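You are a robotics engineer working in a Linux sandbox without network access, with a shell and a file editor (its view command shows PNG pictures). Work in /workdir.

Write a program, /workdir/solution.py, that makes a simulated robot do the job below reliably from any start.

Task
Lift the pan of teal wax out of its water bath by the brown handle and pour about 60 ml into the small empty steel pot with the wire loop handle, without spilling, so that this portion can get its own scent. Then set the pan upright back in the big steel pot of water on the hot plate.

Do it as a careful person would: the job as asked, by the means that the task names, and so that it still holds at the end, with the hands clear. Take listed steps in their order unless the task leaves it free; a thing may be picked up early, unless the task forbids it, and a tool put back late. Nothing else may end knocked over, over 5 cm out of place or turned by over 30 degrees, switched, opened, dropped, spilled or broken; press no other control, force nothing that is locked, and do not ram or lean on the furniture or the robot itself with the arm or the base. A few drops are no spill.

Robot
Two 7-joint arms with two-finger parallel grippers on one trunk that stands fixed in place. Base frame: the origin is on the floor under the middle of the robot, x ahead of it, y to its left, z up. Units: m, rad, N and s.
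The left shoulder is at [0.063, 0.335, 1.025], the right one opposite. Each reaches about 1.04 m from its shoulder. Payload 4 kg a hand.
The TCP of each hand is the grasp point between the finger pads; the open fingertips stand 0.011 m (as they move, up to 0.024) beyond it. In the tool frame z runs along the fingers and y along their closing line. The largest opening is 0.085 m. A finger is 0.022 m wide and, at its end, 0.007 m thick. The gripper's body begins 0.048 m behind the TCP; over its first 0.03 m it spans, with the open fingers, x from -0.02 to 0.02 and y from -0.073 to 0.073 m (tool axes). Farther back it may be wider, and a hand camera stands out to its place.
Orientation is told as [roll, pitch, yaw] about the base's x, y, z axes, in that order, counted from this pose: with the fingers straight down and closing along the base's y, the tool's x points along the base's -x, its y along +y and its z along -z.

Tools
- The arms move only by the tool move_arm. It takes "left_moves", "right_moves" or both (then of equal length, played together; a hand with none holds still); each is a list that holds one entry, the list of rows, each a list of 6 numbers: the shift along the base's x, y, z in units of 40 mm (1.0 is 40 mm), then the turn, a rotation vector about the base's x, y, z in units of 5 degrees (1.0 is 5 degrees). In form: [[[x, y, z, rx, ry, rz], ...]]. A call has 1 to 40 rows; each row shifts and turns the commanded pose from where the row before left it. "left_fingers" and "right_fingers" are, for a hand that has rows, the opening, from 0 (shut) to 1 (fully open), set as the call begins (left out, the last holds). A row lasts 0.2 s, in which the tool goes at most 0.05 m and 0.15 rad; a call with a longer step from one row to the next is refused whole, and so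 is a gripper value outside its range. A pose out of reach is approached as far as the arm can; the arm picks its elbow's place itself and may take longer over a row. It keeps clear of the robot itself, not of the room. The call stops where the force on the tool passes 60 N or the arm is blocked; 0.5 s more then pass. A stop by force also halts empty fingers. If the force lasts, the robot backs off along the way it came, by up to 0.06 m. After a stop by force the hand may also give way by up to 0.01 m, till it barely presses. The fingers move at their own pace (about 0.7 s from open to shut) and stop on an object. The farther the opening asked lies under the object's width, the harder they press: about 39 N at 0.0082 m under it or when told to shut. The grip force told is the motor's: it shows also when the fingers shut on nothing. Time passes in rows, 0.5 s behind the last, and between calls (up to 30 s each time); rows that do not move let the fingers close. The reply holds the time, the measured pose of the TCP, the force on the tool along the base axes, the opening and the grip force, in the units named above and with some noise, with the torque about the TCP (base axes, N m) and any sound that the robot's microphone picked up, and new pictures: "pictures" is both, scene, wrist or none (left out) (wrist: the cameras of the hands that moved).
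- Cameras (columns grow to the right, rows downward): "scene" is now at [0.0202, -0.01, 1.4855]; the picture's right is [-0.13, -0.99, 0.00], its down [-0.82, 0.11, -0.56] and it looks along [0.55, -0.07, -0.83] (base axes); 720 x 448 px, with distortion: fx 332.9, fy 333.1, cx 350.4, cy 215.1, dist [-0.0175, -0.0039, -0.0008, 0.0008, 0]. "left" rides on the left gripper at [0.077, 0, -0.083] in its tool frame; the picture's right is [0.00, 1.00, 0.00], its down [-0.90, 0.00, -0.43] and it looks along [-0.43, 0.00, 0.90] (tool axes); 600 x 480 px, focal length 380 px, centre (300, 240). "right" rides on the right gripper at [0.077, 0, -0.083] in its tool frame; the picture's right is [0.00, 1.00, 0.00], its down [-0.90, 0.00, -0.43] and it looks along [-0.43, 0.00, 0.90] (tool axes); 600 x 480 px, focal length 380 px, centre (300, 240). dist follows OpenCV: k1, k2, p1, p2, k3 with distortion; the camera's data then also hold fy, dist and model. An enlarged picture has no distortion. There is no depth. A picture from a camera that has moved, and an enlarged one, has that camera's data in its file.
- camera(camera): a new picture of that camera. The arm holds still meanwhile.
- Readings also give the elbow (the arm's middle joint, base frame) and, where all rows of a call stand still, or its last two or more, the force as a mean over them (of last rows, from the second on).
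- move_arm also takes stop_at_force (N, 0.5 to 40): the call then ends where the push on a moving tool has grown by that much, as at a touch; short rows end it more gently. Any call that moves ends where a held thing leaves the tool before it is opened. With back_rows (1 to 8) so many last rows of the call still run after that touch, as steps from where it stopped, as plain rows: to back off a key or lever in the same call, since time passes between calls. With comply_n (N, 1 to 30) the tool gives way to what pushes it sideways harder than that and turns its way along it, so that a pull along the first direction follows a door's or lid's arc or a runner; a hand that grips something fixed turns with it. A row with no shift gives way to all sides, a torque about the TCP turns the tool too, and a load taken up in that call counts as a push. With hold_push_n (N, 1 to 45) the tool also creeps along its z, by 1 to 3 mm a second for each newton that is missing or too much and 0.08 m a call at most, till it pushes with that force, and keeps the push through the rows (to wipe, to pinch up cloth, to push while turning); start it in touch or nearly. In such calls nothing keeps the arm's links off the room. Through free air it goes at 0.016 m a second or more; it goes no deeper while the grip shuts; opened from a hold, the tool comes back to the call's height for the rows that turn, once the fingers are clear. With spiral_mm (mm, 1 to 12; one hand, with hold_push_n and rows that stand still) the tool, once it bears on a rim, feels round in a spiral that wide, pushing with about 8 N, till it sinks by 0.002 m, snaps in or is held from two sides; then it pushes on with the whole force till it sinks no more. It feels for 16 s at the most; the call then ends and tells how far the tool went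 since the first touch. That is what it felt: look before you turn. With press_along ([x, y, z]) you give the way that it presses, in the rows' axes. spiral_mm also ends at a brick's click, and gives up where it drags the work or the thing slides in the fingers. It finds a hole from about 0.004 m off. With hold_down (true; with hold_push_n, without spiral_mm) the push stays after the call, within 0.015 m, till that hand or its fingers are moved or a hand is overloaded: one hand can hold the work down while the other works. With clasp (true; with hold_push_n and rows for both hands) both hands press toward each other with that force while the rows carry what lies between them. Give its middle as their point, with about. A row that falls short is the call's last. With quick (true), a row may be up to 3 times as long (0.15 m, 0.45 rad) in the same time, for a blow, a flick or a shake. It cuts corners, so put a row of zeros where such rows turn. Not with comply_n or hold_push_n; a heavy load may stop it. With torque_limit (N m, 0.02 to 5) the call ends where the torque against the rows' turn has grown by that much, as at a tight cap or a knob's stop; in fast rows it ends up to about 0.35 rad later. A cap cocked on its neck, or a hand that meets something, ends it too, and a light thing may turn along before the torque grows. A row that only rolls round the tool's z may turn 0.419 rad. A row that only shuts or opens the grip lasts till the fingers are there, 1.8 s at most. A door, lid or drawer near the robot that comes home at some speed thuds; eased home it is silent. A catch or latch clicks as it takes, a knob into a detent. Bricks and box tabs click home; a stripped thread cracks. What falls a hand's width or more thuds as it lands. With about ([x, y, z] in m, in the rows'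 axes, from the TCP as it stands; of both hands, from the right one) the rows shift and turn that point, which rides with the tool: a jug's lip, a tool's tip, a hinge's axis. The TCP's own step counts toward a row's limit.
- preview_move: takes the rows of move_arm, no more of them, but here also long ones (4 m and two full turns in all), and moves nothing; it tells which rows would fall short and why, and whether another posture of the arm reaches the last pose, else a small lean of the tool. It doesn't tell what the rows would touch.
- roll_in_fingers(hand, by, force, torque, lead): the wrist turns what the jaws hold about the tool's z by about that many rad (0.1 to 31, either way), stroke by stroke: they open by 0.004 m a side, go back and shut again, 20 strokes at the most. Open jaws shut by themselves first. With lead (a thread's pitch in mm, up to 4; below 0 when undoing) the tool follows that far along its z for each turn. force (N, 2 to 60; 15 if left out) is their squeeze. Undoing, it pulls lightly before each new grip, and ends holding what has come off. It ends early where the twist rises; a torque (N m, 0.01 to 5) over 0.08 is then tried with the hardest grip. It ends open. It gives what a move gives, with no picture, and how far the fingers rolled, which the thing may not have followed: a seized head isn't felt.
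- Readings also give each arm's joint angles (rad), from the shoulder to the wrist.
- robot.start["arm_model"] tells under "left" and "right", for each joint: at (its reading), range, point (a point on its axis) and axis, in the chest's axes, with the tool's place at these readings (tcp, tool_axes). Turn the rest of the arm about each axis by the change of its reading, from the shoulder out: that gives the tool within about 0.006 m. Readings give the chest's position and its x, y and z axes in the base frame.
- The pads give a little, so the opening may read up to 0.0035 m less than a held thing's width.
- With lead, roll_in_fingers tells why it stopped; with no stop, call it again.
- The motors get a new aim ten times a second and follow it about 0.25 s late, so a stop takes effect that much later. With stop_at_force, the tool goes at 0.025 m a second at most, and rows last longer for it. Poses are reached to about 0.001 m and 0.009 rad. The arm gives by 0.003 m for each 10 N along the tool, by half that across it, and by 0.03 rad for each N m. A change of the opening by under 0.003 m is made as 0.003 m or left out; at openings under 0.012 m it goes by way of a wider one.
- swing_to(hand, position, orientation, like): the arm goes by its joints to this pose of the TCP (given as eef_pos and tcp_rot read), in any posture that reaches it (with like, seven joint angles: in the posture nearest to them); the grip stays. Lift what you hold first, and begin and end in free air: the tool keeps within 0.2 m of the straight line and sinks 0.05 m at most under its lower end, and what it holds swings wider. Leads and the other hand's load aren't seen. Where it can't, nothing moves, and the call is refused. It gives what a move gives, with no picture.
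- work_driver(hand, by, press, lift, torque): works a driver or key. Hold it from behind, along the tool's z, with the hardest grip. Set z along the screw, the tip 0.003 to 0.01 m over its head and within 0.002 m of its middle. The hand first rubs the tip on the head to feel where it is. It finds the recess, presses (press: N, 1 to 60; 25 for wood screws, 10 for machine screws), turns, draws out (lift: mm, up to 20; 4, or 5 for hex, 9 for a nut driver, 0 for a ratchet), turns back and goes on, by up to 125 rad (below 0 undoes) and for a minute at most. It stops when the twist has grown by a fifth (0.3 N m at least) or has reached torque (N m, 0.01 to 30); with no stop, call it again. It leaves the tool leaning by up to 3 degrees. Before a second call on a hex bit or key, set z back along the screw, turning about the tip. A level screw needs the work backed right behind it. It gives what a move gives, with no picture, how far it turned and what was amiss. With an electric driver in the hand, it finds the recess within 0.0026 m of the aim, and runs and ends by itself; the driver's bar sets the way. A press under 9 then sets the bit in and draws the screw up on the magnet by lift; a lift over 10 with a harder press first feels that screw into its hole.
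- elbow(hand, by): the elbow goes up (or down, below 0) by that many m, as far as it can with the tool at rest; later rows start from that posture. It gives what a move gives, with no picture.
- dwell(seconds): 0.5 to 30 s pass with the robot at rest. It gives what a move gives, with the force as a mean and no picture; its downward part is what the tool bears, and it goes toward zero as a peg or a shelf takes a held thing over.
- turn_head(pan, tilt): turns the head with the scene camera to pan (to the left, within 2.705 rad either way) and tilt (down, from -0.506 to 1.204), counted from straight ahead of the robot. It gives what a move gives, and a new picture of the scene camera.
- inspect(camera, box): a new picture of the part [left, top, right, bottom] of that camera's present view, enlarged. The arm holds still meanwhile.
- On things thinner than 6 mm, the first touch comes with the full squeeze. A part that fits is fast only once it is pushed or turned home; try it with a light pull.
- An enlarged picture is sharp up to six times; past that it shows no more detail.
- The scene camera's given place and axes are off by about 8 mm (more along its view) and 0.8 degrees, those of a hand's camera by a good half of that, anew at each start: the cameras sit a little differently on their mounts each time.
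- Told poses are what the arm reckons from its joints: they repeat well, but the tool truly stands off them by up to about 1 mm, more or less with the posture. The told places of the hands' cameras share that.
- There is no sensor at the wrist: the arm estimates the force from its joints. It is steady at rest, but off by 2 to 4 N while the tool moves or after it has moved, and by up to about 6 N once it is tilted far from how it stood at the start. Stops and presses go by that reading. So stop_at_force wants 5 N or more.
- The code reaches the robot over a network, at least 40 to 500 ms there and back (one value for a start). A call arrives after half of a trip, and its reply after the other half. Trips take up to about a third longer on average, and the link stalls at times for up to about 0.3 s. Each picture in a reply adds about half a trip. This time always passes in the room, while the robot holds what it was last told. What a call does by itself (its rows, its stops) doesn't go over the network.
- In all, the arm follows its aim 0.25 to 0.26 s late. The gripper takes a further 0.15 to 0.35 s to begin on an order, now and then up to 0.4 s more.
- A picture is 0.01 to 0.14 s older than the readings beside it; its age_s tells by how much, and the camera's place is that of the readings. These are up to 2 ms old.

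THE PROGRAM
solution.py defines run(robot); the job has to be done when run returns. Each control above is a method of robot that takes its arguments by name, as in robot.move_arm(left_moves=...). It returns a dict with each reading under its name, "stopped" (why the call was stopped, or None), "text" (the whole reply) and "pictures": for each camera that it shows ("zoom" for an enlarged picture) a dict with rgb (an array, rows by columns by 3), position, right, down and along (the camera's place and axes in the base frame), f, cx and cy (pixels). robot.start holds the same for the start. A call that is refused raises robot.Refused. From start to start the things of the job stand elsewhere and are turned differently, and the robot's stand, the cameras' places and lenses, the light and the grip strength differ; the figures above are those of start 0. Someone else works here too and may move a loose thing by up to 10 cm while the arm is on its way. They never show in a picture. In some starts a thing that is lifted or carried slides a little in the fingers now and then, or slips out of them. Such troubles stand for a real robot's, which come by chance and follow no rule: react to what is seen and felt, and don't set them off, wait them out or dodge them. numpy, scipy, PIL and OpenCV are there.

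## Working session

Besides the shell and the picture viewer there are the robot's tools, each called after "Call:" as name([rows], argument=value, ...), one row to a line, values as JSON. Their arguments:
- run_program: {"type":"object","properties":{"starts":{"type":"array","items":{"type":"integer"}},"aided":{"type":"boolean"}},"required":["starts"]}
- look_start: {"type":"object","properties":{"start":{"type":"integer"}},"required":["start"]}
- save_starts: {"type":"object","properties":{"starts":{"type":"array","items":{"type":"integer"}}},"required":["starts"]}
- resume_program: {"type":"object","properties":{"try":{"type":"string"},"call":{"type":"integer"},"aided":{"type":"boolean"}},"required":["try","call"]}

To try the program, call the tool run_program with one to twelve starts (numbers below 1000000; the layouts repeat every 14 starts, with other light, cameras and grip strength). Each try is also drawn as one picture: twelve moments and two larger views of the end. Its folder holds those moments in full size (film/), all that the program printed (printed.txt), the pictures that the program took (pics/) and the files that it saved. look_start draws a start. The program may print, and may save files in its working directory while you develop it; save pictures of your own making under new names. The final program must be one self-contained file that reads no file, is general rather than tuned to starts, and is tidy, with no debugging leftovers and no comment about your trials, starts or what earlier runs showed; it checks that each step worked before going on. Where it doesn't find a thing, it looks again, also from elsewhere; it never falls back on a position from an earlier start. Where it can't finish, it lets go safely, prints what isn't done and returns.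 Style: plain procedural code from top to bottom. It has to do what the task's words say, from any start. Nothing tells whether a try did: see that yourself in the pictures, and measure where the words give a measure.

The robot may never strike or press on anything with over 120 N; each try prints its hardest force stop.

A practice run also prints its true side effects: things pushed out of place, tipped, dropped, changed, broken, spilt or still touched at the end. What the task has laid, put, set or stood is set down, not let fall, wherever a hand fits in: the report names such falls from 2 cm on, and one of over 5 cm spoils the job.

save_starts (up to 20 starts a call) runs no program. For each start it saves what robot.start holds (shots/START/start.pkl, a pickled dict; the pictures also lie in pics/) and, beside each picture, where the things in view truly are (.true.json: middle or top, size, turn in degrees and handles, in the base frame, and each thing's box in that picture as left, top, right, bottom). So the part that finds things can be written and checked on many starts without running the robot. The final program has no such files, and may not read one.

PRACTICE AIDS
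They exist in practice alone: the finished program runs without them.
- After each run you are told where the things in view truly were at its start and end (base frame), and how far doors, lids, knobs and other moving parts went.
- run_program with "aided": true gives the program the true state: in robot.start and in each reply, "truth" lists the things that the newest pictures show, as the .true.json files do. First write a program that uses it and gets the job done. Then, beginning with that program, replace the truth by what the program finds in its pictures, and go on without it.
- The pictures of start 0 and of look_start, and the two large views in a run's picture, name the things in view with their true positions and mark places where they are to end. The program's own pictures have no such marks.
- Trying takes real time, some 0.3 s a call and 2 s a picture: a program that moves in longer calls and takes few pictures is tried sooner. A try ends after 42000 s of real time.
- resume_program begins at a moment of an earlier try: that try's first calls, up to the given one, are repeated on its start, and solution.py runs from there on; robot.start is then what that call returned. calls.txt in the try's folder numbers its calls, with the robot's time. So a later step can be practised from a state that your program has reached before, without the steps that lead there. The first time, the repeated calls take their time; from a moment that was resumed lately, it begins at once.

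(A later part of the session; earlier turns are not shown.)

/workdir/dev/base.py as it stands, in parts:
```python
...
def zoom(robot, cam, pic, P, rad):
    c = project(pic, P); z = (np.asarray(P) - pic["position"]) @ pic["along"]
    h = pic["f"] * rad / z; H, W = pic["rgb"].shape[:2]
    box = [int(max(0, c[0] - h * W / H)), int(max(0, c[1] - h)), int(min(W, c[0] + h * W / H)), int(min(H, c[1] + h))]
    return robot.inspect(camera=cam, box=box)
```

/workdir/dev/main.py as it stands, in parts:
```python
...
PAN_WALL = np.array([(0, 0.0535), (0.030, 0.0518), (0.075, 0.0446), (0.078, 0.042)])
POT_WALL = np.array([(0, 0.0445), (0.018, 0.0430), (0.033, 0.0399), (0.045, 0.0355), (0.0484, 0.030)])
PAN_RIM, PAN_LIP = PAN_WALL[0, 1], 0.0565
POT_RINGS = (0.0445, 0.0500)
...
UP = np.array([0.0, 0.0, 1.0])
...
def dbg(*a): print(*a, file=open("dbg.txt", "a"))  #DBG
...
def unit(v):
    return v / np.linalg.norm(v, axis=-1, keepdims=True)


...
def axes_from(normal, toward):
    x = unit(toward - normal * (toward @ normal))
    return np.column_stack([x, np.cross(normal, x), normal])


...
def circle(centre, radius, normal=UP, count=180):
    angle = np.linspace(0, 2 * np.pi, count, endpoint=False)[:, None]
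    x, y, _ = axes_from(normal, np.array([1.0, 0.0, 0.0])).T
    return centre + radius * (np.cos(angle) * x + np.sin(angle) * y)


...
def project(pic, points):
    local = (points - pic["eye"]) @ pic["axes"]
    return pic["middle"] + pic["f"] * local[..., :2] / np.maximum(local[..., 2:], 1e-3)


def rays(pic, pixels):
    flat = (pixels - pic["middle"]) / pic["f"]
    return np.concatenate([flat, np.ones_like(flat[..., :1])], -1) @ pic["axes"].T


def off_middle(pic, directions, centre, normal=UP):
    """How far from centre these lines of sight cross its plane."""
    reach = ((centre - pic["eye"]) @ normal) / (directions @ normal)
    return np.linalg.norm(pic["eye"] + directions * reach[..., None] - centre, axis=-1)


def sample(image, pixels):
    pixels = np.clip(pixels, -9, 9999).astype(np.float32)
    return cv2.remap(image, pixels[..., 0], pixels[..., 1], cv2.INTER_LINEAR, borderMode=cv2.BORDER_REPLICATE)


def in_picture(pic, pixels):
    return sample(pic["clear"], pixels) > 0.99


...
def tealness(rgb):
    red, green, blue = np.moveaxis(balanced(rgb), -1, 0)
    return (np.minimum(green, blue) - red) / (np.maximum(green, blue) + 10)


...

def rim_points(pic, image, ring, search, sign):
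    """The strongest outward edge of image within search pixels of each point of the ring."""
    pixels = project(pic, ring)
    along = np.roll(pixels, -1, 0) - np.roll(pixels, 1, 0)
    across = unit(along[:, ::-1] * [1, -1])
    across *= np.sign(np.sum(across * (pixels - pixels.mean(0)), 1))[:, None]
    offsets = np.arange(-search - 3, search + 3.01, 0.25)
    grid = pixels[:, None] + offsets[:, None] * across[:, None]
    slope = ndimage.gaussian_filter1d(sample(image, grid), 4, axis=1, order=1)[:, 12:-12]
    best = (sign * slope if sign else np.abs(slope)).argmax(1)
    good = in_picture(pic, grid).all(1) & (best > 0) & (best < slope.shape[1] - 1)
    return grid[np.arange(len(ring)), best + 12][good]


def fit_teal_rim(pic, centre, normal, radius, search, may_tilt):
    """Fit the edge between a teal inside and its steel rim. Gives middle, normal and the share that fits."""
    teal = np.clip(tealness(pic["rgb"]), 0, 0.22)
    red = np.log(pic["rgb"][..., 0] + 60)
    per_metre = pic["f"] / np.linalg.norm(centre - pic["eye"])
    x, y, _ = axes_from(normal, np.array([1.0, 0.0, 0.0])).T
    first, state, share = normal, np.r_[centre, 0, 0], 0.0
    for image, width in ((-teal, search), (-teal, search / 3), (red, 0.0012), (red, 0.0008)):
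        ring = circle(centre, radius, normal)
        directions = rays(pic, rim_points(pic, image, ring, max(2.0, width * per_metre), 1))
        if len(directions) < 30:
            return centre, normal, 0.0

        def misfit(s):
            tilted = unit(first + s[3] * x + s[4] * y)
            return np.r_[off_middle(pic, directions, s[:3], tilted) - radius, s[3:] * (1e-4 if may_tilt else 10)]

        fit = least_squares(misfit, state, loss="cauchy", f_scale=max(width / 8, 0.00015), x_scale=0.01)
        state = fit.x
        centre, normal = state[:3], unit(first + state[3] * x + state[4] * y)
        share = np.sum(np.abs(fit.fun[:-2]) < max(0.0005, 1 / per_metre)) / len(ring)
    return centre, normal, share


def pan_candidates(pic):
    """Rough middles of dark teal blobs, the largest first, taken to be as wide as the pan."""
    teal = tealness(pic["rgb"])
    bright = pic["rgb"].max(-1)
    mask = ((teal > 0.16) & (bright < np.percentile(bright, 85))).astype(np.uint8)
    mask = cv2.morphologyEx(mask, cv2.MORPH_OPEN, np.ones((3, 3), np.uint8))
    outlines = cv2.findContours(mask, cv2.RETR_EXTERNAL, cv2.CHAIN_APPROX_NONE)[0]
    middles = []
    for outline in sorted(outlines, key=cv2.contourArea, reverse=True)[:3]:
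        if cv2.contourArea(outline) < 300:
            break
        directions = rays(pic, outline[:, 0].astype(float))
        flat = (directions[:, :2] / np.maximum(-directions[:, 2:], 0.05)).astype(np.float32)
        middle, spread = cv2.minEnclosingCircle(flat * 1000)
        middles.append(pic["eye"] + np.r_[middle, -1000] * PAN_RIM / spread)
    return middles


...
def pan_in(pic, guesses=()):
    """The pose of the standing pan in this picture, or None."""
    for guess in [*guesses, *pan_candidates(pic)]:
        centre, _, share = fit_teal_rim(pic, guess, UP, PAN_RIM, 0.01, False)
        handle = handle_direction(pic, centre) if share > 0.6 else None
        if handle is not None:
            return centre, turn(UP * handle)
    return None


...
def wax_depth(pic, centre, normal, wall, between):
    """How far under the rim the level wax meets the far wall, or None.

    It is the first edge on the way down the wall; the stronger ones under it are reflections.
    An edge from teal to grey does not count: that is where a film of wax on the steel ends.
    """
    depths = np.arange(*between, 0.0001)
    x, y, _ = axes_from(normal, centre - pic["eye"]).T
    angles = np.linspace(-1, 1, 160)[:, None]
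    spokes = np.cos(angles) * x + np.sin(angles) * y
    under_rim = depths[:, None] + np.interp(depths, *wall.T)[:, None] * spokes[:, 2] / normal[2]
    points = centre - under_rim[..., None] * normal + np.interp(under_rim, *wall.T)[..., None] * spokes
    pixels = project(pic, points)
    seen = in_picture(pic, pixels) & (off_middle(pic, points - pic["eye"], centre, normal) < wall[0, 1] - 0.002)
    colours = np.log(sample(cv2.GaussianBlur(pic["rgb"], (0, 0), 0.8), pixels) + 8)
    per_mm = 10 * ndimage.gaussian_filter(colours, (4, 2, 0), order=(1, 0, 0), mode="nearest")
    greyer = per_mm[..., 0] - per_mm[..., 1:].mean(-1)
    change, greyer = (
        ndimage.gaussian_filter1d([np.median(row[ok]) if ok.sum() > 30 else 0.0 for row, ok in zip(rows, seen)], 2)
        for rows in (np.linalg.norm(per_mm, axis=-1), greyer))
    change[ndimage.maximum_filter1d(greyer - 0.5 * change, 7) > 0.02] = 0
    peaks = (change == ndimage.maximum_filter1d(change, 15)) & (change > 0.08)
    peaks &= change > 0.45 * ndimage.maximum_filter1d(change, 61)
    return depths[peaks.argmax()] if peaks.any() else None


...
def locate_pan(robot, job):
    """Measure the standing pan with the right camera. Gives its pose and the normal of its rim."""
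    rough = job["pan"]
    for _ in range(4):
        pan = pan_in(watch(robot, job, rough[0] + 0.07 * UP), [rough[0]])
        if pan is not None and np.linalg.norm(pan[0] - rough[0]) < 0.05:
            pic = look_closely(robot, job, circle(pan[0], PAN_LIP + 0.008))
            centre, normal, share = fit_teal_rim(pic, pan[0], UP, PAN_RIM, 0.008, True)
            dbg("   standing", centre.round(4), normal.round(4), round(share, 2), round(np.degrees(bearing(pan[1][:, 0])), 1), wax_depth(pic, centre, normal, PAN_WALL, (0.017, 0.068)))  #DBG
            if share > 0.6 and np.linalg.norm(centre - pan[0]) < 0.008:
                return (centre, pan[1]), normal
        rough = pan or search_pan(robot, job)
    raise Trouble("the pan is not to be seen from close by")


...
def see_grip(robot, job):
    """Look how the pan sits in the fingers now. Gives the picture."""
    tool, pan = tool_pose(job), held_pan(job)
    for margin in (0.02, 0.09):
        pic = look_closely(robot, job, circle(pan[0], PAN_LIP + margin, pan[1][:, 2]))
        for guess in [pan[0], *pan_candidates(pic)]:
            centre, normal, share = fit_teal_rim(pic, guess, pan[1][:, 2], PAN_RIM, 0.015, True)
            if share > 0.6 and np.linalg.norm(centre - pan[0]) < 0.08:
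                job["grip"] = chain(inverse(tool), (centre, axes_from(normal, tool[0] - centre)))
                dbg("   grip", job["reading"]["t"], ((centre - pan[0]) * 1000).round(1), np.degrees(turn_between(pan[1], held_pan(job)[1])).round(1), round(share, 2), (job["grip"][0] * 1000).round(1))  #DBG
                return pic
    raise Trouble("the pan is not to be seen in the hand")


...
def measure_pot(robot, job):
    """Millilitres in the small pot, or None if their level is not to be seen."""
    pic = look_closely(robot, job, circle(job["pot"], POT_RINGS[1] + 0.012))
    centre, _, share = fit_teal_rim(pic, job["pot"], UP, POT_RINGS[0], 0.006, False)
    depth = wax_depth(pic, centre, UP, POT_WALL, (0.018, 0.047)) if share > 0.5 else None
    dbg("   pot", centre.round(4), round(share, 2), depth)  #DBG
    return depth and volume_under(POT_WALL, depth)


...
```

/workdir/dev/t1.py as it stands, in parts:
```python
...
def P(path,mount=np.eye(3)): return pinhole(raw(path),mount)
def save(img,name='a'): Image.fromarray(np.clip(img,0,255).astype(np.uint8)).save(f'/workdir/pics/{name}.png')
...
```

```bash
cd /workdir; cat dev/t1.py; echo ------; cat dev/w3.py; echo ------; cat dev/r1.py; echo -----; ls runs; ls runs/016_start26 runs/016_start26/pics; cat runs/016_start26/dbg.txt; cat runs/016_start32/dbg.txt
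```

```text
import sys,json,glob,pickle,time; sys.path.insert(0,'/workdir')
from PIL import Image
from solution import *
np.set_printoptions(precision=4, suppress=True, linewidth=170)
def raw(path):
    path=path.replace('.png','')
    if not path.startswith('/'): path='/workdir/runs/'+path
    p=json.load(open(path+'.json')); p['rgb']=np.array(Image.open(path+'.png').convert('RGB')); return p
def P(path,mount=np.eye(3)): return pinhole(raw(path),mount)
def save(img,name='a'): Image.fromarray(np.clip(img,0,255).astype(np.uint8)).save(f'/workdir/pics/{name}.png')
def layout(i):
    T={}
    for f in glob.glob(f'/workdir/shots/{i%14}/pics/*.true.json'):
        for t in json.load(open(f))['things']: T[t['name']]=t
    w,m=T['wax pan'],T['melting pot']
    c=np.array(w['centre'])-.0535*level_direction(np.radians(w['yaw']));c[2]=1.033
    s=np.array(m['centre'])-.045*level_direction(np.radians(m['yaw']));s[2]=.934
    return c,s,np.array(T['steel pot']['centre'])*[1,1,0]+[0,0,1.025]
if __name__=='__main__':
    print([ (t,round(volume_under(PAN_WALL,0,np.radians(t)))) for t in (30,35,38,39,40,43,46,46.5,50,55)])
    print([round(volume_under(PAN_WALL,d)) for d in (.039,.047)],[round(volume_under(POT_WALL,d)) for d in (.033,.035,0)])
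    for n in ('003_start0/pics/004_zoom','003_start0/pics/007_zoom','003_start0/pics/010_zoom','005_start0/pics/004_left','005_start0/pics/002_left','007_start0/pics/038_zoom','007_start0/pics/040_zoom'):
        p=P(n); t=time.time(); c,nn,sh=fit_teal_rim(p,np.array([.382,-.061,1.033]),UP,PAN_RIM,.01,False); c2,n2,sh2=fit_teal_rim(p,c,UP,PAN_RIM,.003,True)
        d=wax_depth(p,c,UP,PAN_WALL,(.022,.058)); print(n,c,round(sh,2),n2,np.array(d),round(volume_under(PAN_WALL,d[0])),handle_direction(p,c),round(time.time()-t,2))
    for n in ('007_start0/pics/023_zoom','007_start0/pics/043_zoom','007_start0/pics/045_zoom','007_start0/pics/046_zoom'):
        p=P(n); c,nn,sh=fit_teal_rim(p,np.array([.805,.264,.934]),UP,POT_RIM,.008,False); d=wax_depth(p,c,UP,POT_WALL,(.02,.046)); print(n,c,round(sh,2),np.array(d),round(volume_under(POT_WALL,d[0])))
    for i in range(14):
        c,s,b=layout(i); p=P(f'/workdir/shots/{i}/pics/000_scene'); C=pan_candidates(p)
        c1,_,sh=fit_teal_rim(p,C[0],UP,PAN_RIM,.01,False); h=handle_direction(p,c1)
        print(i,len(C),C[0]-c,c1-c,round(sh,2),h and round(np.degrees(h),1))
------
from w1 import *
for run in sys.argv[1:]:
    out=[]
    for f in sorted(glob.glob(f'/workdir/runs/{run}/pics/*zoom.png')):
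        p=P(f); r=rim(p)
        if r is None or r[1][2]<.99 or r[0][2]<1.0: continue
        c,n,sh=r; d=wax_depth(p,c,n,PAN_WALL,(.017,.068)); out.append(f"{f[-12:-9]}:{np.degrees(np.arcsin(unit(p['eye']-c)[2])):.0f}°{d and d*1000 or 0:.1f}")
    print(run,*out)
------
from t1 import *
import os
def fit(pic, centre, normal, radius, stages, may_tilt):
    per_metre = pic["f"] / np.linalg.norm(centre - pic["eye"])
    x, y, _ = axes_from(normal, np.array([1.0, 0.0, 0.0])).T
    first, state, share = normal, np.r_[centre, 0, 0], 0.0
    for image, width in stages:
        ring = circle(centre, radius, normal)
        directions = rays(pic, rim_points(pic, image, ring, max(2.0, width * per_metre), 1))
        if len(directions) < 30: return centre, normal, 0.0
        def misfit(s):
            tilted = unit(first + s[3] * x + s[4] * y)
            return np.r_[off_middle(pic, directions, s[:3], tilted) - radius, s[3:] * (1e-4 if may_tilt else 10)]
        f = least_squares(misfit, state, loss="cauchy", f_scale=max(width / 8, 0.00015), x_scale=0.01)
        state = f.x
        centre, normal = state[:3], unit(first + state[3] * x + state[4] * y)
        share = np.sum(np.abs(f.fun[:-2]) < max(0.0005, 1 / per_metre)) / len(ring)
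    return centre, normal, share
def images(p):
    return -np.clip(tealness(p["rgb"]), 0, 0.22), np.log(p["rgb"][..., 0] + 60), np.log(p["rgb"][..., 1] + 60)
def strategies(p):
    t,r,g=images(p); e=((r,.0012),(r,.0008))
    return {'teal':((t,.015),(t,.005))+e,'g15':((g,.015),(g,.005))+e,'g4':((g,.004),(g,.002))+e,'g15b':((g,.015),(g,.008),(g,.004),(g,.002))+e}
if __name__=='__main__':
    rng=np.random.default_rng(int(sys.argv[1])); res={}; n=0
    files=sorted(glob.glob('/workdir/runs/01[56]_*/pics/*zoom.png'))[int(sys.argv[1])::2]
    for f in files:
        p=P(f); S=strategies(p); best=(None,None,0)
        for g in pan_candidates(p)[:1]:
            for n0 in (UP,unit(np.array([0,-.45,.89]))):
                for k in ('teal','g15b'):
                    if best[2]>.95: break
                    r=fit(p,g,n0,PAN_RIM,S[k],True)
                    if r[2]>best[2]: best=r
        if best[2]<.9 or best[0][2]<1.0: continue
        n+=1
        for mag in (.003,.012):
            c0=best[0]+mag*unit(rng.normal(size=3)); n0=unit(best[1]+mag*8*unit(rng.normal(size=3)))
            for k in S:
                c,nn,sh=fit(p,c0,n0,PAN_RIM,S[k],True); ok=np.linalg.norm(c-best[0])<.001 and np.linalg.norm(nn-best[1])<.005
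                res.setdefault((mag,k),[]).append((ok,sh))
    for k,v in res.items():
        v=np.array(v); bad=v[v[:,0]==0,1]; print(k,n,'ok',v[:,0].mean().round(3),'min ok share',v[v[:,0]==1,1].min().round(2),'bad shares',np.sort(bad)[-4:].round(2))
-----
002_start0
003_start0
004_start0
005_start0
006_start0
007_start0
008_start14
008_start15
008_start16
008_start17
008_start18
008_start19
008_start20
009_start15
009_start19
010_start15
011_start15
012_start15
013_start15
014_start0
014_start15
015_start15
015_start21
015_start23
016_start24
016_start25
016_start26
016_start27
016_start28
016_start30
016_start31
016_start32
016_start33
016_start34
runs/016_start26:
calls.txt
dbg.txt
film
film.png
pics
printed.txt
solution.py

runs/016_start26/pics:
000_left.json
000_left.png
000_right.json
000_right.png
000_scene.json
000_scene.png
004_scene.json
004_scene.png
005_scene.json
005_scene.png
007_right.json
007_right.png
008_zoom.json
008_zoom.png
009_scene.json
009_scene.png
010_right.json
010_right.png
011_zoom.json
011_zoom.png
014_right.json
014_right.png
018_zoom.json
018_zoom.png
020_zoom.json
020_zoom.png
023_zoom.json
023_zoom.png
024_zoom.json
024_zoom.png
026_right.json
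026_right.png
030_zoom.json
030_zoom.png
031_zoom.json
031_zoom.png
032_zoom.json
032_zoom.png
033_zoom.json
033_zoom.png
034_zoom.json
034_zoom.png
038_right.json
038_right.png
041_zoom.json
041_zoom.png
042_right.json
042_right.png
044_zoom.json
044_zoom.png
047_zoom.json
047_zoom.png
   ring [0.906  0.348  0.9298] 0.66 True
   standing [ 0.4364 -0.0118  1.0285] [0.0062 0.0011 1.    ] 0.99 76.3 0.030799999999999918
   standing [ 0.4386 -0.0115  1.0292] [ 2.e-04 -7.e-04  1.e+00] 0.99 76.3 0.03059999999999992
   bath [ 0.4381 -0.029   1.0212] 0.75
   shut 0.0136 42.5
   grip 30.8 [-0.6 -1.  -5.3] [ 3.3 -0.8  0.1] 0.99 [ 1.000e-01 -5.000e+00  1.197e+02]
   grip 32.5 [ 0.1  0.7 -2.5] [ 1.4 -0.1 -0. ] 0.99 [ 1.000e-01 -7.600e+00  1.192e+02]
   grip 34.9 [ 0.  -0.1  0.2] [ 0.  -0.3  0. ] 0.99 [ 1.000e-01 -7.300e+00  1.193e+02]
   grip 34.9 [-0.2 -0.1 -0. ] [-0.  -0.  -0.1] 1.0 [-1.000e-01 -7.400e+00  1.194e+02]
      lifted depth 0.03179999999999991
   ring [0.906  0.332  0.9302] 0.7 True
   grip 48.2 [ 1.8 -0.3  0.7] [-0.1 -0.1  0.5] 0.99 [  0.9  -6.7 120.9]
      depth 0.024899999999999953 el 30
   grip 48.2 [0. 0. 0.] [0. 0. 0.] 0.99 [  0.9  -6.7 120.9]
      depth 0.03039999999999992 el 30
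   grip 48.2 [-0.  0.  0.] [ 0. -0.  0.] 0.99 [  0.9  -6.7 120.9]
      depth 0.024899999999999953 el 30
   grip 48.2 [ 0. -0.  0.] [-0.  0. -0.] 0.99 [  0.9  -6.7 120.9]
      depth 0.03039999999999992 el 30
   grip 48.2 [-0.  0.  0.] [-0. -0.  0.] 0.99 [  0.9  -6.6 120.9]
      depth 0.024899999999999953 el 30
   bath [ 0.4376 -0.0285  1.0212] 0.72
   grip 61.8 [-5.7  7.1 -0.7] [ 0.2 -0.2 -3.6] 1.0 [ -6.3  -7.3 115.4]
   bath [ 0.4381 -0.028   1.0212] 0.67
   grip 63.4 [-0.  -0.6 -0.4] [0.1 0.1 0.1] 1.0 [ -6.2  -7.7 116.1]
   grip 67.6 [-0.7 -5.8 -0.4] [0.  0.1 0.3] 0.99 [ -5.8  -7.7 122. ]
   down [0.1 0.6 0.5] [3.0, 3.5, -3.6]
   ring [0.922 0.162 0.939] 0.71 True
   standing [ 0.3797 -0.0596  1.0246] [0.007  0.0062 1.    ] 0.99 76.2 0.03969999999999986
   standing [ 0.3821 -0.0574  1.026 ] [0.e+00 1.e-04 1.e+00] 0.99 76.2 0.03929999999999986
   bath [ 0.3806 -0.0749  1.018 ] 0.72
   shut 0.0141 24.9
   grip 34.9 [ 0.3  0.3 -6.7] [ 2.5 -0.8 -0.1] 0.99 [ -0.5  -7.3 118.3]
   LOOSE 37.5 0.0131 25.2
   grip 37.5 [-0.2 -0.2 -3.4] [ 1.9 -0.5 -0.1] 1.0 [ -0.6 -10.7 118.7]
   LOOSE 40.6 0.0131 25.2
   grip 40.6 [-1.9 -1.1 -0.6] [ 0.3 -0.2 -0.7] 0.99 [ -2.2 -11.2 120.2]
   grip 40.6 [-0.  -0.1 -0.1] [-0.  0.  0.] 0.99 [ -2.2 -11.3 120.3]
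      lifted depth 0.03929999999999986
   ring [0.904 0.154 0.927] 0.68 True
   LOOSE 54.1 0.0131 25.0
   grip 56.4 [5.4 2.2 0.6] [-0.2 -0.   2.6] 0.98 [  3.3 -10.8 122.1]
      depth 0.03919999999999987 el 30
   grip 56.4 [ 0.   0.1 -0.1] [ 0. -0.  0.] 0.98 [  3.4 -10.8 122.1]
      depth 0.03919999999999987 el 30
   LOOSE 61.0 0.0131 25.0
   grip 61.0 [ 0.8 -2.5 -2.8] [-0.3  0.2 -0.4] 1.0 [  2.3 -12.  125.6]
   ring [0.905 0.154 0.927] 0.65 True
   tilts [29.57 46.66] fill 271.4 amount 60.0
   LOOSE 63.8 0.0131 24.2
   LOOSE 71.0 0.0131 24.6
   grip 71.0 [  1.5   9.5 -11.3] [2.3 3.  4.3] 0.62 [  7.6 -25.8 125.4]
   LOOSE 75.4 0.0131 25.0
   ring [0.904 0.156 0.927] 0.77 True
   LOOSE 78.8 0.0131 24.6
   grip 81.2 [ 11.9  36.9 -14.8] [-5.8 -1.9 18.1] 0.65 [ 38.2 -40.5 101.5]
      depth 0.040999999999999856 el 28
   grip 81.2 [-0.4 -0.6  0.4] [-0.1  0.1 -0.4] 0.64 [ 37.5 -40.1 101.8]
      depth 0.04089999999999985 el 28
   pot [0.903 0.152 0.93 ] 0.88 0.03319999999999991
   RESULT lost 13.8 shown 64.1
   LOOSE 85.0 0.0131 25.3
   bath [ 0.3811 -0.0744  1.018 ] 0.7
   LOOSE 97.2 0.0131 25.0
   grip 97.2 [-47.3   8.2  26.1] [  0.1  -4.6 -23.4] 0.62 [ -3.5 -10.2 122.1]
   bath [ 0.3816 -0.0749  1.018 ] 0.68
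   LOOSE 101.5 0.0131 24.1
   grip 101.5 [ 1.7 -6.1 -1. ] [ 0.2 -0.1  1.4] 1.0 [ -0.5 -10.8 127.7]
   LOOSE 106.4 0.0131 24.8
   grip 106.4 [ 0.2  0.2 -0.6] [0.2 0.1 0.1] 0.99 [ -0.3 -11.4 127.5]
   LOOSE 108.5 0.0131 25.0
   down [ 0.1  0.3 -0.5] [-0.6, -1.7, 1.5]
```

```bash
cd /workdir; cp dev/main.py dev/main_v16.py; python3 - <<'E'
import re
s=open('dev/main.py').read()
a=s.index('def fit_teal_rim'); b=s.index('def pan_candidates')
s=s[:a]+'''def fit_rim(pic, centre, normal, radius, stages, may_tilt):
    """Fit a circle to the rising edges of (image, search width) stages. Gives middle, normal and the share that fits."""
    per_metre = pic["f"] / np.linalg.norm(centre - pic["eye"])
    x, y, _ = axes_from(normal, np.array([1.0, 0.0, 0.0])).T
    first, state, share = normal, np.r_[centre, 0, 0], 0.0
    for image, width in stages:
        ring = circle(centre, radius, normal)
        directions = rays(pic, rim_points(pic, image, ring, max(2.0, width * per_metre)))
        if len(directions) < 30:
            return centre, normal, 0.0

        def misfit(s):
            tilted = unit(first + s[3] * x + s[4] * y)
            return np.r_[off_middle(pic, directions, s[:3], tilted) - radius, s[3:] * (1e-4 if may_tilt else 10)]

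        fit = least_squares(misfit, state, loss="cauchy", f_scale=max(width / 8, 0.00015), x_scale=0.01)
        state = fit.x
        centre, normal = state[:3], unit(first + state[3] * x + state[4] * y)
        share = np.sum(np.abs(fit.fun[:-2]) < max(0.0005, 1 / per_metre)) / len(ring)
    return centre, normal, share


def fit_teal_rim(pic, centre, normal, radius, may_tilt):
    """The best fit of the edge between a teal inside and its steel rim, searched near the guess first."""
    red, green = np.moveaxis(np.log(pic["rgb"][..., :2] + 60), -1, 0)
    grey = -np.clip(tealness(pic["rgb"]), 0, 0.22)
    fits = []
    for image, widths in ((green, (4, 2)), (grey, (10, 3)), (green, (15, 8, 4, 2)), (grey, (15, 5))):
        stages = [(image, width / 1000) for width in widths] + [(red, 0.0012), (red, 0.0008)]
        fits.append(fit_rim(pic, centre, normal, radius, stages, may_tilt))
        if fits[-1][2] > 0.9:
            break
    return max(fits, key=lambda fit: fit[2])


'''+s[b:]
s=s.replace('def rim_points(pic, image, ring, search, sign):\n    """The strongest outward edge of image within search pixels of each point of the ring."""','def rim_points(pic, image, ring, search):\n    """The strongest outward rise of image within search pixels of each point of the ring."""')
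s=s.replace('best = (sign * slope if sign else np.abs(slope)).argmax(1)','best = slope.argmax(1)')
s=s.replace('fit_teal_rim(pic, guess, UP, PAN_RIM, 0.01, False)','fit_teal_rim(pic, guess, UP, PAN_RIM, False)')
s=s.replace('fit_teal_rim(pic, pan[0], UP, PAN_RIM, 0.008, True)','fit_teal_rim(pic, pan[0], UP, PAN_RIM, True)')
s=s.replace('fit_teal_rim(pic, guess, pan[1][:, 2], PAN_RIM, 0.015, True)','fit_teal_rim(pic, guess, pan[1][:, 2], PAN_RIM, True)')
s=s.replace('fit_teal_rim(pic, job["pot"], UP, POT_RINGS[0], 0.006, False)','fit_teal_rim(pic, job["pot"], UP, POT_RINGS[0], False)')
s=s.replace('if share > 0.6 and np.linalg.norm(centre - pan[0]) < 0.008','if share > 0.85 and np.linalg.norm(centre - pan[0]) < 0.008')
s=s.replace('if share > 0.6 and np.linalg.norm(centre - pan[0]) < 0.08:','if share > 0.85 and np.linalg.norm(centre - pan[0]) < 0.08:')
s=s.replace('''    change[ndimage.maximum_filter1d(greyer - 0.5 * change, 7) > 0.02] = 0
    peaks = (change == ndimage.maximum_filter1d(change, 15)) & (change > 0.08)
    peaks &= change > 0.45 * ndimage.maximum_filter1d(change, 61)
''','''    film = ndimage.maximum_filter1d(greyer - 0.5 * change, 7) > 0.02
    peaks = (change == ndimage.maximum_filter1d(change, 15)) & (change > 0.08) & ~film
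    peaks &= change > 0.45 * ndimage.maximum_filter1d(change * ~film, 61)
''')
open('dev/main.py','w').write(s)
E
cp dev/main.py solution.py; cat dev/w1.py; nproc
```

```text
from t1 import *
def unwrap(pic, centre, normal, wall, between, n=240):
    depths = np.arange(between[0], between[1], 0.0001)
    spokes = circle(np.zeros(3), 1.0, normal, n)
    under_rim = depths[:, None] + np.interp(depths, *wall.T)[:, None] * spokes[:, 2] / normal[2]
    points = centre - under_rim[..., None] * normal + np.interp(under_rim, *wall.T)[..., None] * spokes
    directions = points - pic["eye"]
    pixels = project(pic, points)
    seen = in_picture(pic, pixels) & (off_middle(pic, directions, centre, normal) < wall[0, 1] - 0.002)
    return depths, sample(pic["rgb"], pixels), seen
def rim(p):
    for g in pan_candidates(p):
        c,n,sh=fit_teal_rim(p,g,UP,PAN_RIM,.015,True)
        c,n,sh=fit_teal_rim(p,c,n,PAN_RIM,.004,True)
        if sh>.6: return c,n,sh
    return None
def panel(p,c,n,wall,between,label,marks=(),gain=2.2):
    d,col,seen=unwrap(p,c,n,wall,between,480)
    a=int(bearing(c-p['eye'])/(2*np.pi)*480); col=np.roll(col,240-a,1); seen=np.roll(seen,240-a,1)
    im=np.ascontiguousarray(np.clip(col*seen[...,None]*gain,0,255).astype(np.uint8)[:,90:390])
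    for k in range(len(d)):
        if abs(d[k]*200-round(d[k]*200))<1e-6: cv2.line(im,(0,k),(12,k),(255,255,0)); cv2.putText(im,str(int(round(d[k]*1000))),(14,k+4),0,.4,(255,255,0))
    for m in marks:
        if m: k=int(round((m-d[0])/1e-4)); cv2.line(im,(270,k),(299,k),(255,0,0))
    cv2.putText(im,label,(35,12),0,.4,(255,255,255))
    return im
if __name__=='__main__':
    ims=[]
    for nm in sys.argv[1:]:
        p=P(nm); r=rim(p)
        if r is None: print(nm,'none'); continue
        c,n,sh=r; el=np.degrees(np.arcsin(unit(p['eye']-c)[2]))
        w=wax_depth(p,c,n,PAN_WALL,(.027,.065)); print(nm,c,round(el),n,w)
        ims.append(panel(p,c,n,PAN_WALL,(.010,.065),f"{nm.replace('/pics','')} el{el:.0f}",[w[0]]))
    while len(ims)%5: ims.append(0*ims[0])
    save(np.vstack([np.hstack(ims[i:i+5]) for i in range(0,len(ims),5)]))
2
```

```bash
cd /workdir/dev; cat > w3.py <<'E'
from t1 import *
def rim(p):
    best=None
    for g in pan_candidates(p)[:2]:
        for n0 in (UP,unit(np.array([0,-.45,.89]))):
            r=fit_teal_rim(p,g,n0,PAN_RIM,True)
            if best is None or r[2]>best[2]: best=r
            if r[2]>.9: return r
    return None
if __name__=='__main__':
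  for run in sys.argv[1:]:
    out=[]
    for f in sorted(glob.glob(f'/workdir/runs/{run}/pics/*zoom.png')):
        p=P(f); r=rim(p)
        if r is None or r[1][2]<.99 or r[0][2]<1.0: continue
        c,n,sh=r; d=wax_depth(p,c,n,PAN_WALL,(.017,.068)); out.append(f"{f[-12:-9]}:{np.degrees(np.arcsin(unit(p['eye']-c)[2])):.0f}°{d and d*1000 or 0:.1f}")
    print(run,*out)
E
(python3 w3.py 015_start15 015_start21 015_start23 016_start24 016_start25 016_start26 > /tmp/a.txt &  python3 w3.py 016_start27 016_start28 016_start30 016_start31 016_start32 016_start33 016_start34 > /tmp/b.txt; wait); cat /tmp/a.txt /tmp/b.txt
```

```text
015_start15 008:65°33.8 011:65°33.9 019:66°33.8 021:65°35.3 023:53°33.7 024:53°33.7 030:29°31.2 031:29°33.4 032:29°34.2 033:29°33.7 034:29°33.7 048:29°40.1 049:29°40.4 058:50°40.8 061:56°41.4 064:64°40.7 074:66°40.7
015_start21 008:67°27.6 011:67°27.8 019:69°27.8 021:67°27.0 023:54°28.3 024:54°28.0 030:29°27.5 031:29°27.5 044:28°34.1 045:28°34.1 054:50°33.1 057:56°33.1 060:64°34.5 069:66°34.2
015_start23 008:66°35.2 012:65°35.2 020:66°35.1 022:65°35.7 024:53°36.1 025:53°35.6 031:29°34.8 032:29°34.7 045:28°42.1 046:28°41.8 055:50°42.7 058:56°42.4 061:63°42.1 070:66°42.2
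016_start24 008:66°37.6 011:66°37.6 018:66°37.7 020:66°36.5 023:53°37.0 024:54°38.2 030:29°37.5 031:29°37.5 046:28°45.2 047:28°45.2 056:49°43.9 059:56°0.0 062:63°45.4 071:66°45.2
016_start25 008:68°27.2 012:65°27.2 020:66°30.1 023:65°28.4 025:52°28.3 026:52°27.8 033:30°27.6 034:30°27.6 049:28°34.8 050:28°34.9 059:49°35.3 062:56°34.3 065:63°34.6 074:65°35.0
016_start26 008:67°30.8 011:67°30.8 018:67°30.8 020:66°31.7 023:54°29.0 024:54°32.0 030:30°30.5 031:30°30.5 032:30°30.5 033:30°30.5 034:30°30.5 041:50°31.8 044:57°33.3 047:65°32.6
016_start27 008:65°37.0 011:65°37.0 019:66°36.9 021:65°38.6 024:52°36.5 025:52°36.7 032:28°36.8 033:28°36.8 048:27°44.6 049:27°44.5 059:49°44.4 062:56°44.7 065:64°44.5 074:66°44.6
016_start28 008:66°31.5 011:66°31.5 019:66°31.5 021:65°31.1 023:52°31.0 024:52°31.1 031:28°31.4 032:28°25.7 033:28°31.4 034:28°31.4 048:28°39.0 049:28°39.0 058:50°42.1 061:57°37.1 064:64°38.5 073:67°39.2
016_start30 008:65°35.4 011:65°35.4 019:65°35.4 021:65°33.5 023:53°36.3 024:53°36.1 031:29°35.6 032:29°35.6 046:29°43.3 047:29°43.3 056:52°44.1 059:57°40.7 062:64°43.5 071:66°43.2
016_start31 008:66°37.0 012:65°37.0 020:65°37.0 022:65°37.5 024:52°38.4 025:52°37.3 032:30°37.0 033:30°37.0 048:29°44.8 049:29°44.8 058:50°45.3 061:57°46.2 064:63°45.0 073:66°44.9
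016_start32 008:67°39.7 011:67°39.7 019:67°39.8 021:67°38.8 024:55°38.9 025:55°39.7 032:30°39.6 033:30°39.5 048:28°48.1 049:28°48.0 062:58°49.6 065:64°48.4
016_start33 008:65°32.3 012:65°32.3 020:65°32.3 023:65°32.9 025:52°33.4 026:52°32.1 033:28°32.0 034:28°32.0 048:28°39.4 049:28°39.4 058:50°39.5 061:56°38.6 064:63°40.5 073:65°39.7
016_start34 008:65°37.0 011:65°37.0 019:66°37.0 021:65°35.6 023:52°36.4 024:52°36.6 031:29°36.7 032:29°36.7 047:29°44.8 048:29°44.8 057:51°44.4 060:57°46.1 063:64°45.6 072:66°45.0
```

```bash
cd /workdir/dev; cat > w4.py <<'E'
from w3 import *
def prof(pic, centre, normal, wall, between):
    depths = np.arange(*between, 0.0001)
    x, y, _ = axes_from(normal, centre - pic["eye"]).T
    angles = np.linspace(-1, 1, 160)[:, None]
    spokes = np.cos(angles) * x + np.sin(angles) * y
    under_rim = depths[:, None] + np.interp(depths, *wall.T)[:, None] * spokes[:, 2] / normal[2]
    points = centre - under_rim[..., None] * normal + np.interp(under_rim, *wall.T)[..., None] * spokes
    pixels = project(pic, points)
    seen = in_picture(pic, pixels) & (off_middle(pic, points - pic["eye"], centre, normal) < wall[0, 1] - 0.002)
    raw_=sample(cv2.GaussianBlur(pic["rgb"], (0, 0), 0.8), pixels)
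    colours = np.log(raw_ + 8)
    per_mm = 10 * ndimage.gaussian_filter(colours, (4, 2, 0), order=(1, 0, 0), mode="nearest")
    greyer = per_mm[..., 0] - per_mm[..., 1:].mean(-1)
    change, greyer = (
        ndimage.gaussian_filter1d([np.median(row[ok]) if ok.sum() > 30 else 0.0 for row, ok in zip(rows, seen)], 2)
        for rows in (np.linalg.norm(per_mm, axis=-1), greyer))
    return depths,change,greyer,raw_*seen[...,None]
if __name__=='__main__':
    ims=[]
    for nm in sys.argv[1:]:
        p=P(nm); c,n,sh=rim(p); d,ch,gr,col=prof(p,c,n,PAN_WALL,(.017,.055))
        im=np.zeros((len(d),330,3),np.uint8); im[:,:160]=np.clip(col*2.2,0,255)
        for k in range(len(d)-1):
            cv2.line(im,(int(220+ch[k]*200),k),(int(220+ch[k+1]*200),k+1),(255,255,255)); cv2.line(im,(int(220+gr[k]*200),k),(int(220+gr[k+1]*200),k+1),(255,80,80))
            if abs(d[k]*200-round(d[k]*200))<1e-6: cv2.putText(im,str(int(round(d[k]*1000))),(162,k+4),0,.4,(255,255,0))
        cv2.line(im,(220,0),(220,999),(90,90,90))
        w=wax_depth(p,c,n,PAN_WALL,(.017,.068))
        if w: k=int(round((w-d[0])/1e-4)); cv2.line(im,(140,k),(160,k),(255,0,0))
        cv2.putText(im,nm.replace('/pics','')[4:],(5,12),0,.4,(255,255,255)); ims.append(im)
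    while len(ims)%4: ims.append(0*ims[0])
    save(np.vstack([np.hstack(ims[i:i+4]) for i in range(0,len(ims),4)]))
E
python3 w4.py 016_start28/pics/032_zoom 016_start28/pics/031_zoom 016_start28/pics/011_zoom 016_start28/pics/048_zoom 016_start26/pics/030_zoom 016_start26/pics/011_zoom 016_start25/pics/033_zoom 016_start25/pics/012_zoom
```

```text
(no output)
```

View /workdir/pics/a.png

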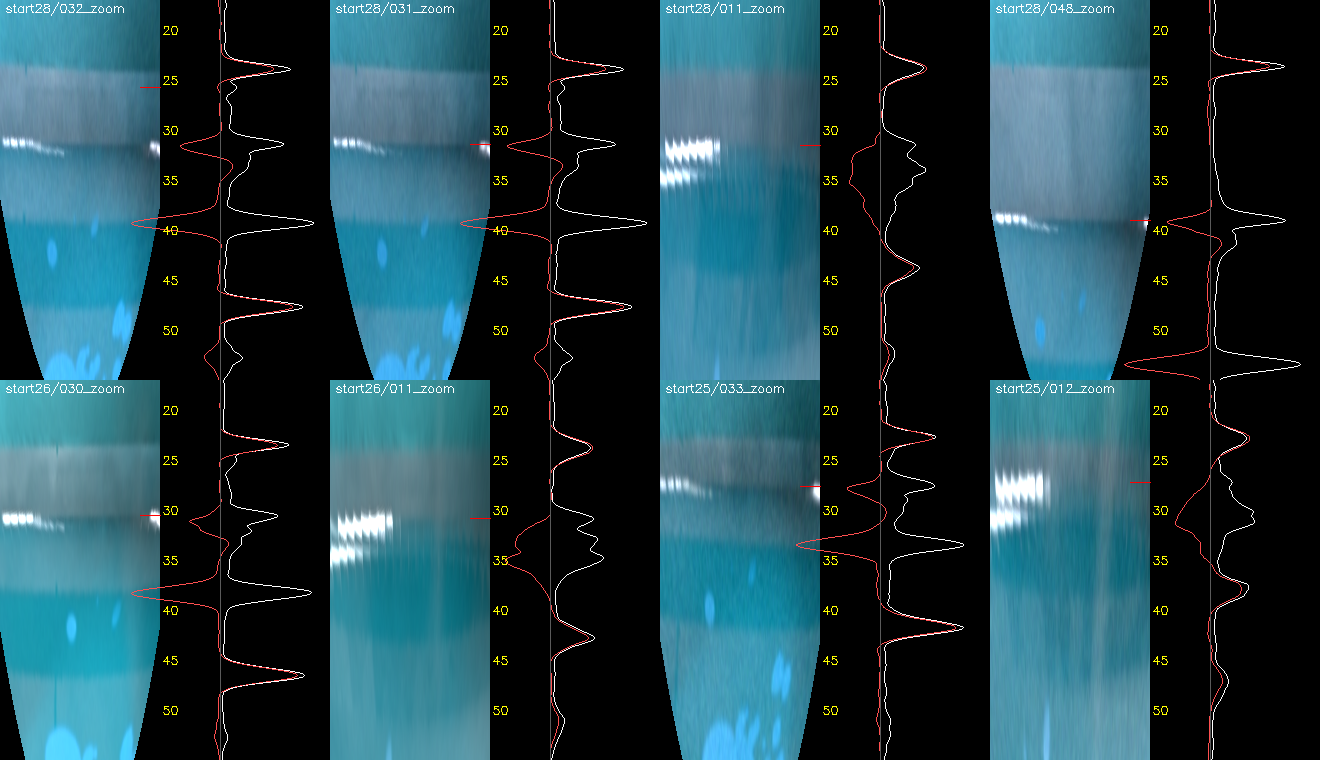

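```bash
cd /workdir/dev; cat > w5.py <<'E'
from w4 import *
import re,os
ims=[]
for run in sorted(glob.glob('/workdir/runs/01[56]_*')):
    t=open(run+'/dbg.txt').read() if os.path.exists(run+'/dbg.txt') else open(run+'/printed.txt').read()
    m=re.search(r'pot \[([^\]]*)\] ([\d.]+) (\S+)',t)
    if not m: continue
    c0=np.array(m.group(1).split(),float)
    for f in sorted(glob.glob(run+'/pics/*zoom.png'))[-8:]:
        p=P(f)
        if np.linalg.norm(project(p,c0)-[300,240])>60 or p['f']<900: continue
        rng=np.random.default_rng(0); out=[]
        for k in range(4):
            c,n,sh=fit_teal_rim(p,c0+rng.normal(size=3)*.003,UP,POT_RINGS[0],False); out.append((round(sh,2),((c-c0)*1000).round(1).tolist()))
        if sh<.5: continue
        w=wax_depth(p,c,UP,POT_WALL,(.018,.047)); print(f[14:],m.group(3)[:6],w and round(w,4),out)
        d,ch,gr,col=prof(p,c,UP,POT_WALL,(.018,.047))
        im=np.zeros((len(d),330,3),np.uint8); im[:,:160]=np.clip(col*2.2,0,255)
        for k in range(len(d)-1):
            cv2.line(im,(int(220+ch[k]*200),k),(int(220+ch[k+1]*200),k+1),(255,255,255)); cv2.line(im,(int(220+gr[k]*200),k),(int(220+gr[k+1]*200),k+1),(255,80,80))
            if abs(d[k]*200-round(d[k]*200))<1e-6: cv2.putText(im,str(int(round(d[k]*1000))),(162,k+4),0,.4,(255,255,0))
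        cv2.line(im,(220,0),(220,999),(90,90,90))
        if w: k=int(round((w-d[0])/1e-4)); cv2.line(im,(140,k),(160,k),(255,0,0))
        cv2.putText(im,f[18:].replace('/pics',''),(5,12),0,.4,(255,255,255)); ims.append(im); break
while len(ims)%4: ims.append(0*ims[0])
save(np.vstack([np.hstack(ims[i:i+4]) for i in range(0,len(ims),4)]))
E
python3 w5.py
```

```text
015_start15/pics/050_zoom.png 0.0350 0.0352 [(np.float64(0.86), [-1.6, 0.9, -0.1]), (np.float64(0.86), [-1.6, 0.9, -0.1]), (np.float64(0.87), [-1.6, 0.9, -0.1]), (np.float64(0.86), [-1.6, 1.0, -0.1])]
015_start21/pics/046_zoom.png 0.0353 0.0357 [(np.float64(0.91), [-3.4, -0.0, -2.6]), (np.float64(0.91), [-3.4, -0.0, -2.6]), (np.float64(0.91), [-3.4, -0.0, -2.6]), (np.float64(0.91), [-3.4, -0.0, -2.6])]
015_start23/pics/047_zoom.png 0.0350 0.0357 [(np.float64(0.89), [-1.4, 2.2, 2.2]), (np.float64(0.9), [-1.4, 2.2, 2.2]), (np.float64(0.9), [-1.4, 2.2, 2.2]), (np.float64(0.89), [-1.4, 2.2, 2.2])]
016_start24/pics/048_zoom.png 0.0343 0.0344 [(np.float64(0.89), [-0.9, 1.0, 0.4]), (np.float64(0.89), [-0.9, 1.0, 0.4]), (np.float64(0.89), [-0.9, 1.0, 0.4]), (np.float64(0.89), [-0.9, 1.0, 0.4])]
016_start25/pics/051_zoom.png 0.0340 0.0338 [(np.float64(0.93), [2.9, 0.9, 4.4]), (np.float64(0.93), [2.9, 0.9, 4.5]), (np.float64(0.93), [2.9, 0.9, 4.5]), (np.float64(0.93), [2.9, 0.9, 4.4])]
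016_start27/pics/051_zoom.png 0.0342 0.034 [(np.float64(0.96), [-0.8, 2.7, 2.9]), (np.float64(0.96), [-0.8, 2.7, 2.9]), (np.float64(0.96), [-0.8, 2.7, 2.9]), (np.float64(0.96), [-0.8, 2.7, 2.9])]
016_start28/pics/050_zoom.png 0.0338 0.0341 [(np.float64(0.86), [-0.0, -2.3, -2.5]), (np.float64(0.86), [0.0, -2.2, -2.6]), (np.float64(0.85), [0.0, -2.2, -2.6]), (np.float64(0.86), [0.0, -2.2, -2.6])]
016_start30/pics/048_zoom.png 0.0338 0.0337 [(np.float64(0.94), [2.4, -0.2, 2.0]), (np.float64(0.94), [2.4, -0.2, 2.0]), (np.float64(0.94), [2.4, -0.2, 2.0]), (np.float64(0.94), [2.4, -0.2, 2.0])]
016_start31/pics/050_zoom.png 0.0338 0.0338 [(np.float64(0.88), [-0.1, 1.0, 1.3]), (np.float64(0.88), [-0.1, 1.0, 1.3]), (np.float64(0.88), [-0.1, 1.0, 1.3]), (np.float64(0.88), [-0.1, 1.0, 1.3])]
016_start32/pics/051_zoom.png 0.0331 0.0336 [(np.float64(0.87), [-2.6, -1.8, -4.8]), (np.float64(0.87), [-2.6, -1.8, -4.8]), (np.float64(0.87), [-2.6, -1.8, -4.8]), (np.float64(0.87), [-2.6, -1.8, -4.8])]
016_start33/pics/050_zoom.png 0.0345 0.0343 [(np.float64(0.91), [1.7, 2.7, 5.2]), (np.float64(0.91), [1.7, 2.6, 5.3]), (np.float64(0.91), [1.7, 2.6, 5.3]), (np.float64(0.91), [1.7, 2.6, 5.3])]
016_start34/pics/049_zoom.png 0.0335 0.0338 [(np.float64(0.87), [-3.2, 0.4, -2.5]), (np.float64(0.87), [-3.3, 0.4, -2.5]), (np.float64(0.87), [-3.2, 0.4, -2.5]), (np.float64(0.87), [-3.2, 0.4, -2.5])]
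```

View /workdir/pics/a.png

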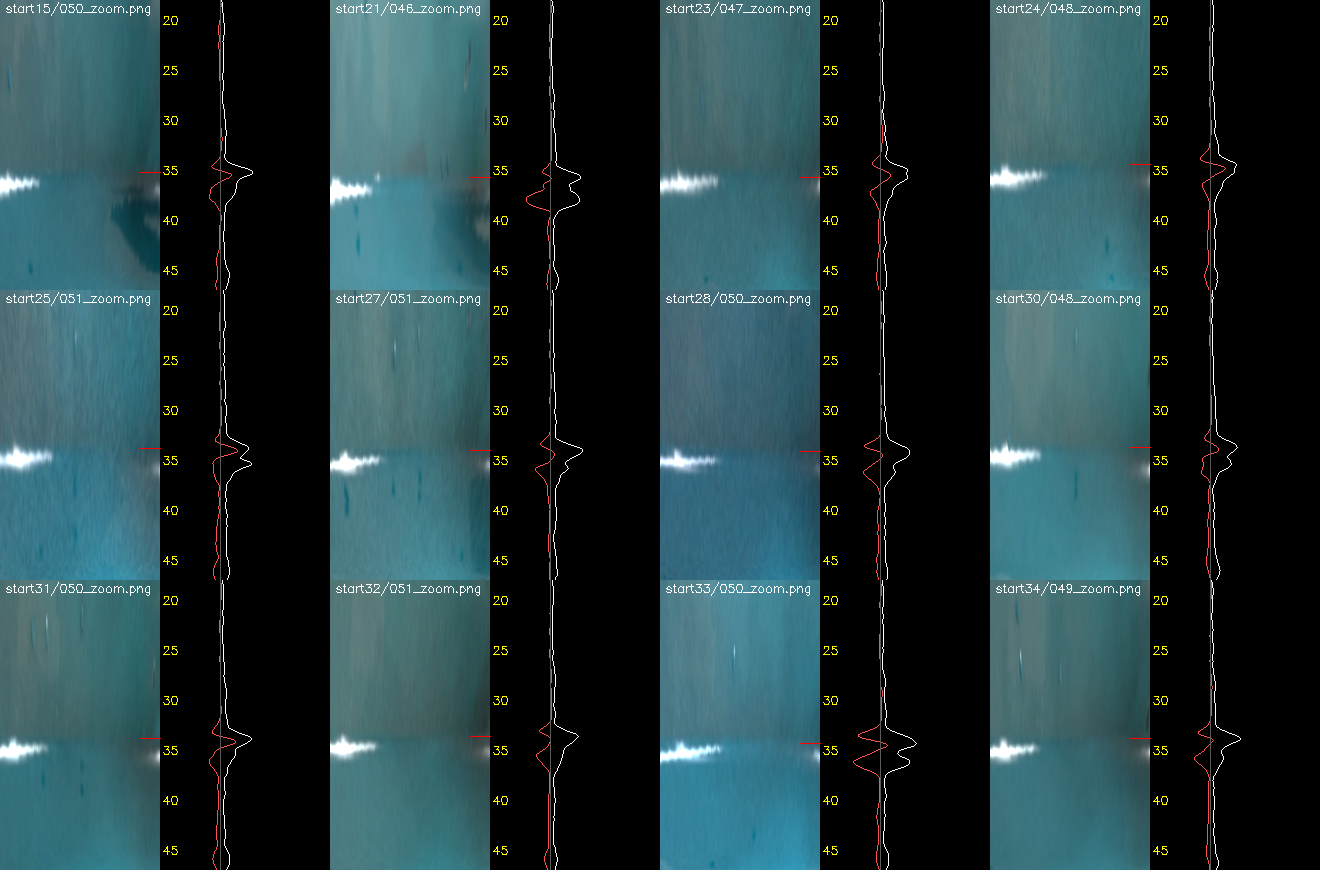

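```bash
cd /workdir; python3 - <<'E'
s=open('dev/main.py').read()
s=s.replace("ndimage.maximum_filter1d(change * ~film, 61)","ndimage.maximum_filter1d(change, 61)")
open('dev/main.py','w').write(s)
E
cp dev/main.py solution.py; cd dev; (python3 w3.py 015_start15 015_start21 015_start23 016_start24 016_start25 016_start26 > /tmp/a.txt &  python3 w3.py 016_start27 016_start28 016_start30 016_start31 016_start32 016_start33 016_start34 > /tmp/b.txt; wait); cat /tmp/a.txt /tmp/b.txt | grep -o -E "^\S+|:(2[0-9]|30)°[0-9.]+" | tr '\n' ' '; cat ../runs/016_start28/printed.txt; cat ../runs/016_start28/calls.txt | cut -c1-150
```

```text
015_start15 :29°31.2 :29°33.4 :29°34.2 :29°33.7 :29°33.7 :29°40.1 :29°40.4 015_start21 :29°27.5 :29°27.5 :28°34.1 :28°34.1 015_start23 :29°34.8 :29°34.7 :28°42.1 :28°41.8 016_start24 :29°37.5 :29°37.5 :28°45.2 :28°45.2 016_start25 :30°27.6 :30°27.6 :28°34.8 :28°34.9 016_start26 :30°30.5 :30°30.5 :30°30.5 :30°30.5 :30°30.5 016_start27 :28°36.8 :28°36.8 :27°44.6 :27°44.5 016_start28 :28°31.4 :28°31.4 :28°31.4 :28°31.4 :28°39.0 :28°39.0 016_start30 :29°35.6 :29°35.6 :29°43.3 :29°43.3 016_start31 :30°37.0 :30°37.0 :29°44.8 :29°44.8 016_start32 :30°39.6 :30°39.5 :28°48.1 :28°48.0 016_start33 :28°32.0 :28°32.0 :28°39.4 :28°39.4 016_start34 :29°36.7 :29°36.7 :29°44.8 :29°44.8 Poured about 63 ml; the pan is back in its bath.
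1 3.8 s swing_to
2 11.3 s swing_to
3 12.6 s turn_head
4 13.9 s turn_head
5 16.1 s move_arm
6 16.2 s camera
7 16.5 s inspect
8 17.9 s turn_head
9 18.1 s camera
10 18.4 s inspect
11 21.4 s move_arm
12 23.0 s move_arm
13 23.1 s camera
14 27.2 s move_arm
15 30.1 s move_arm
16 30.2 s inspect
17 32.0 s move_arm
18 32.1 s inspect
19 34.3 s move_arm
20 34.4 s inspect
21 34.6 s inspect
22 38.4 s move_arm
23 38.5 s camera
24 45.4 s move_arm
25 47.5 s dwell
26 47.5 s inspect
27 47.9 s inspect
28 48.2 s inspect
29 48.5 s inspect
30 51.4 s move_arm
31 51.5 s inspect
32 51.7 s inspect
33 53.2 s move_arm
34 60.1 s move_arm
35 60.2 s inspect
36 63.0 s move_arm
37 63.1 s camera
38 64.4 s move_arm
39 66.5 s dwell
40 66.6 s inspect
41 66.9 s inspect
42 67.2 s inspect
43 67.4 s inspect
44 68.7 s move_arm
45 72.3 s move_arm
46 72.4 s camera
47 79.1 s move_arm
48 79.2 s inspect
49 79.5 s camera
50 80.8 s move_arm
51 80.9 s inspect
52 85.0 s move_arm
53 85.1 s inspect
54 86.6 s move_arm
55 89.2 s move_arm
56 91.6 s move_arm
57 93.6 s move_arm
58 94.8 s move_arm
59 96.0 s move_arm
60 96.1 s camera
61 96.4 s inspect
62 98.5 s swing_to
63 101.1 s swing_to
```

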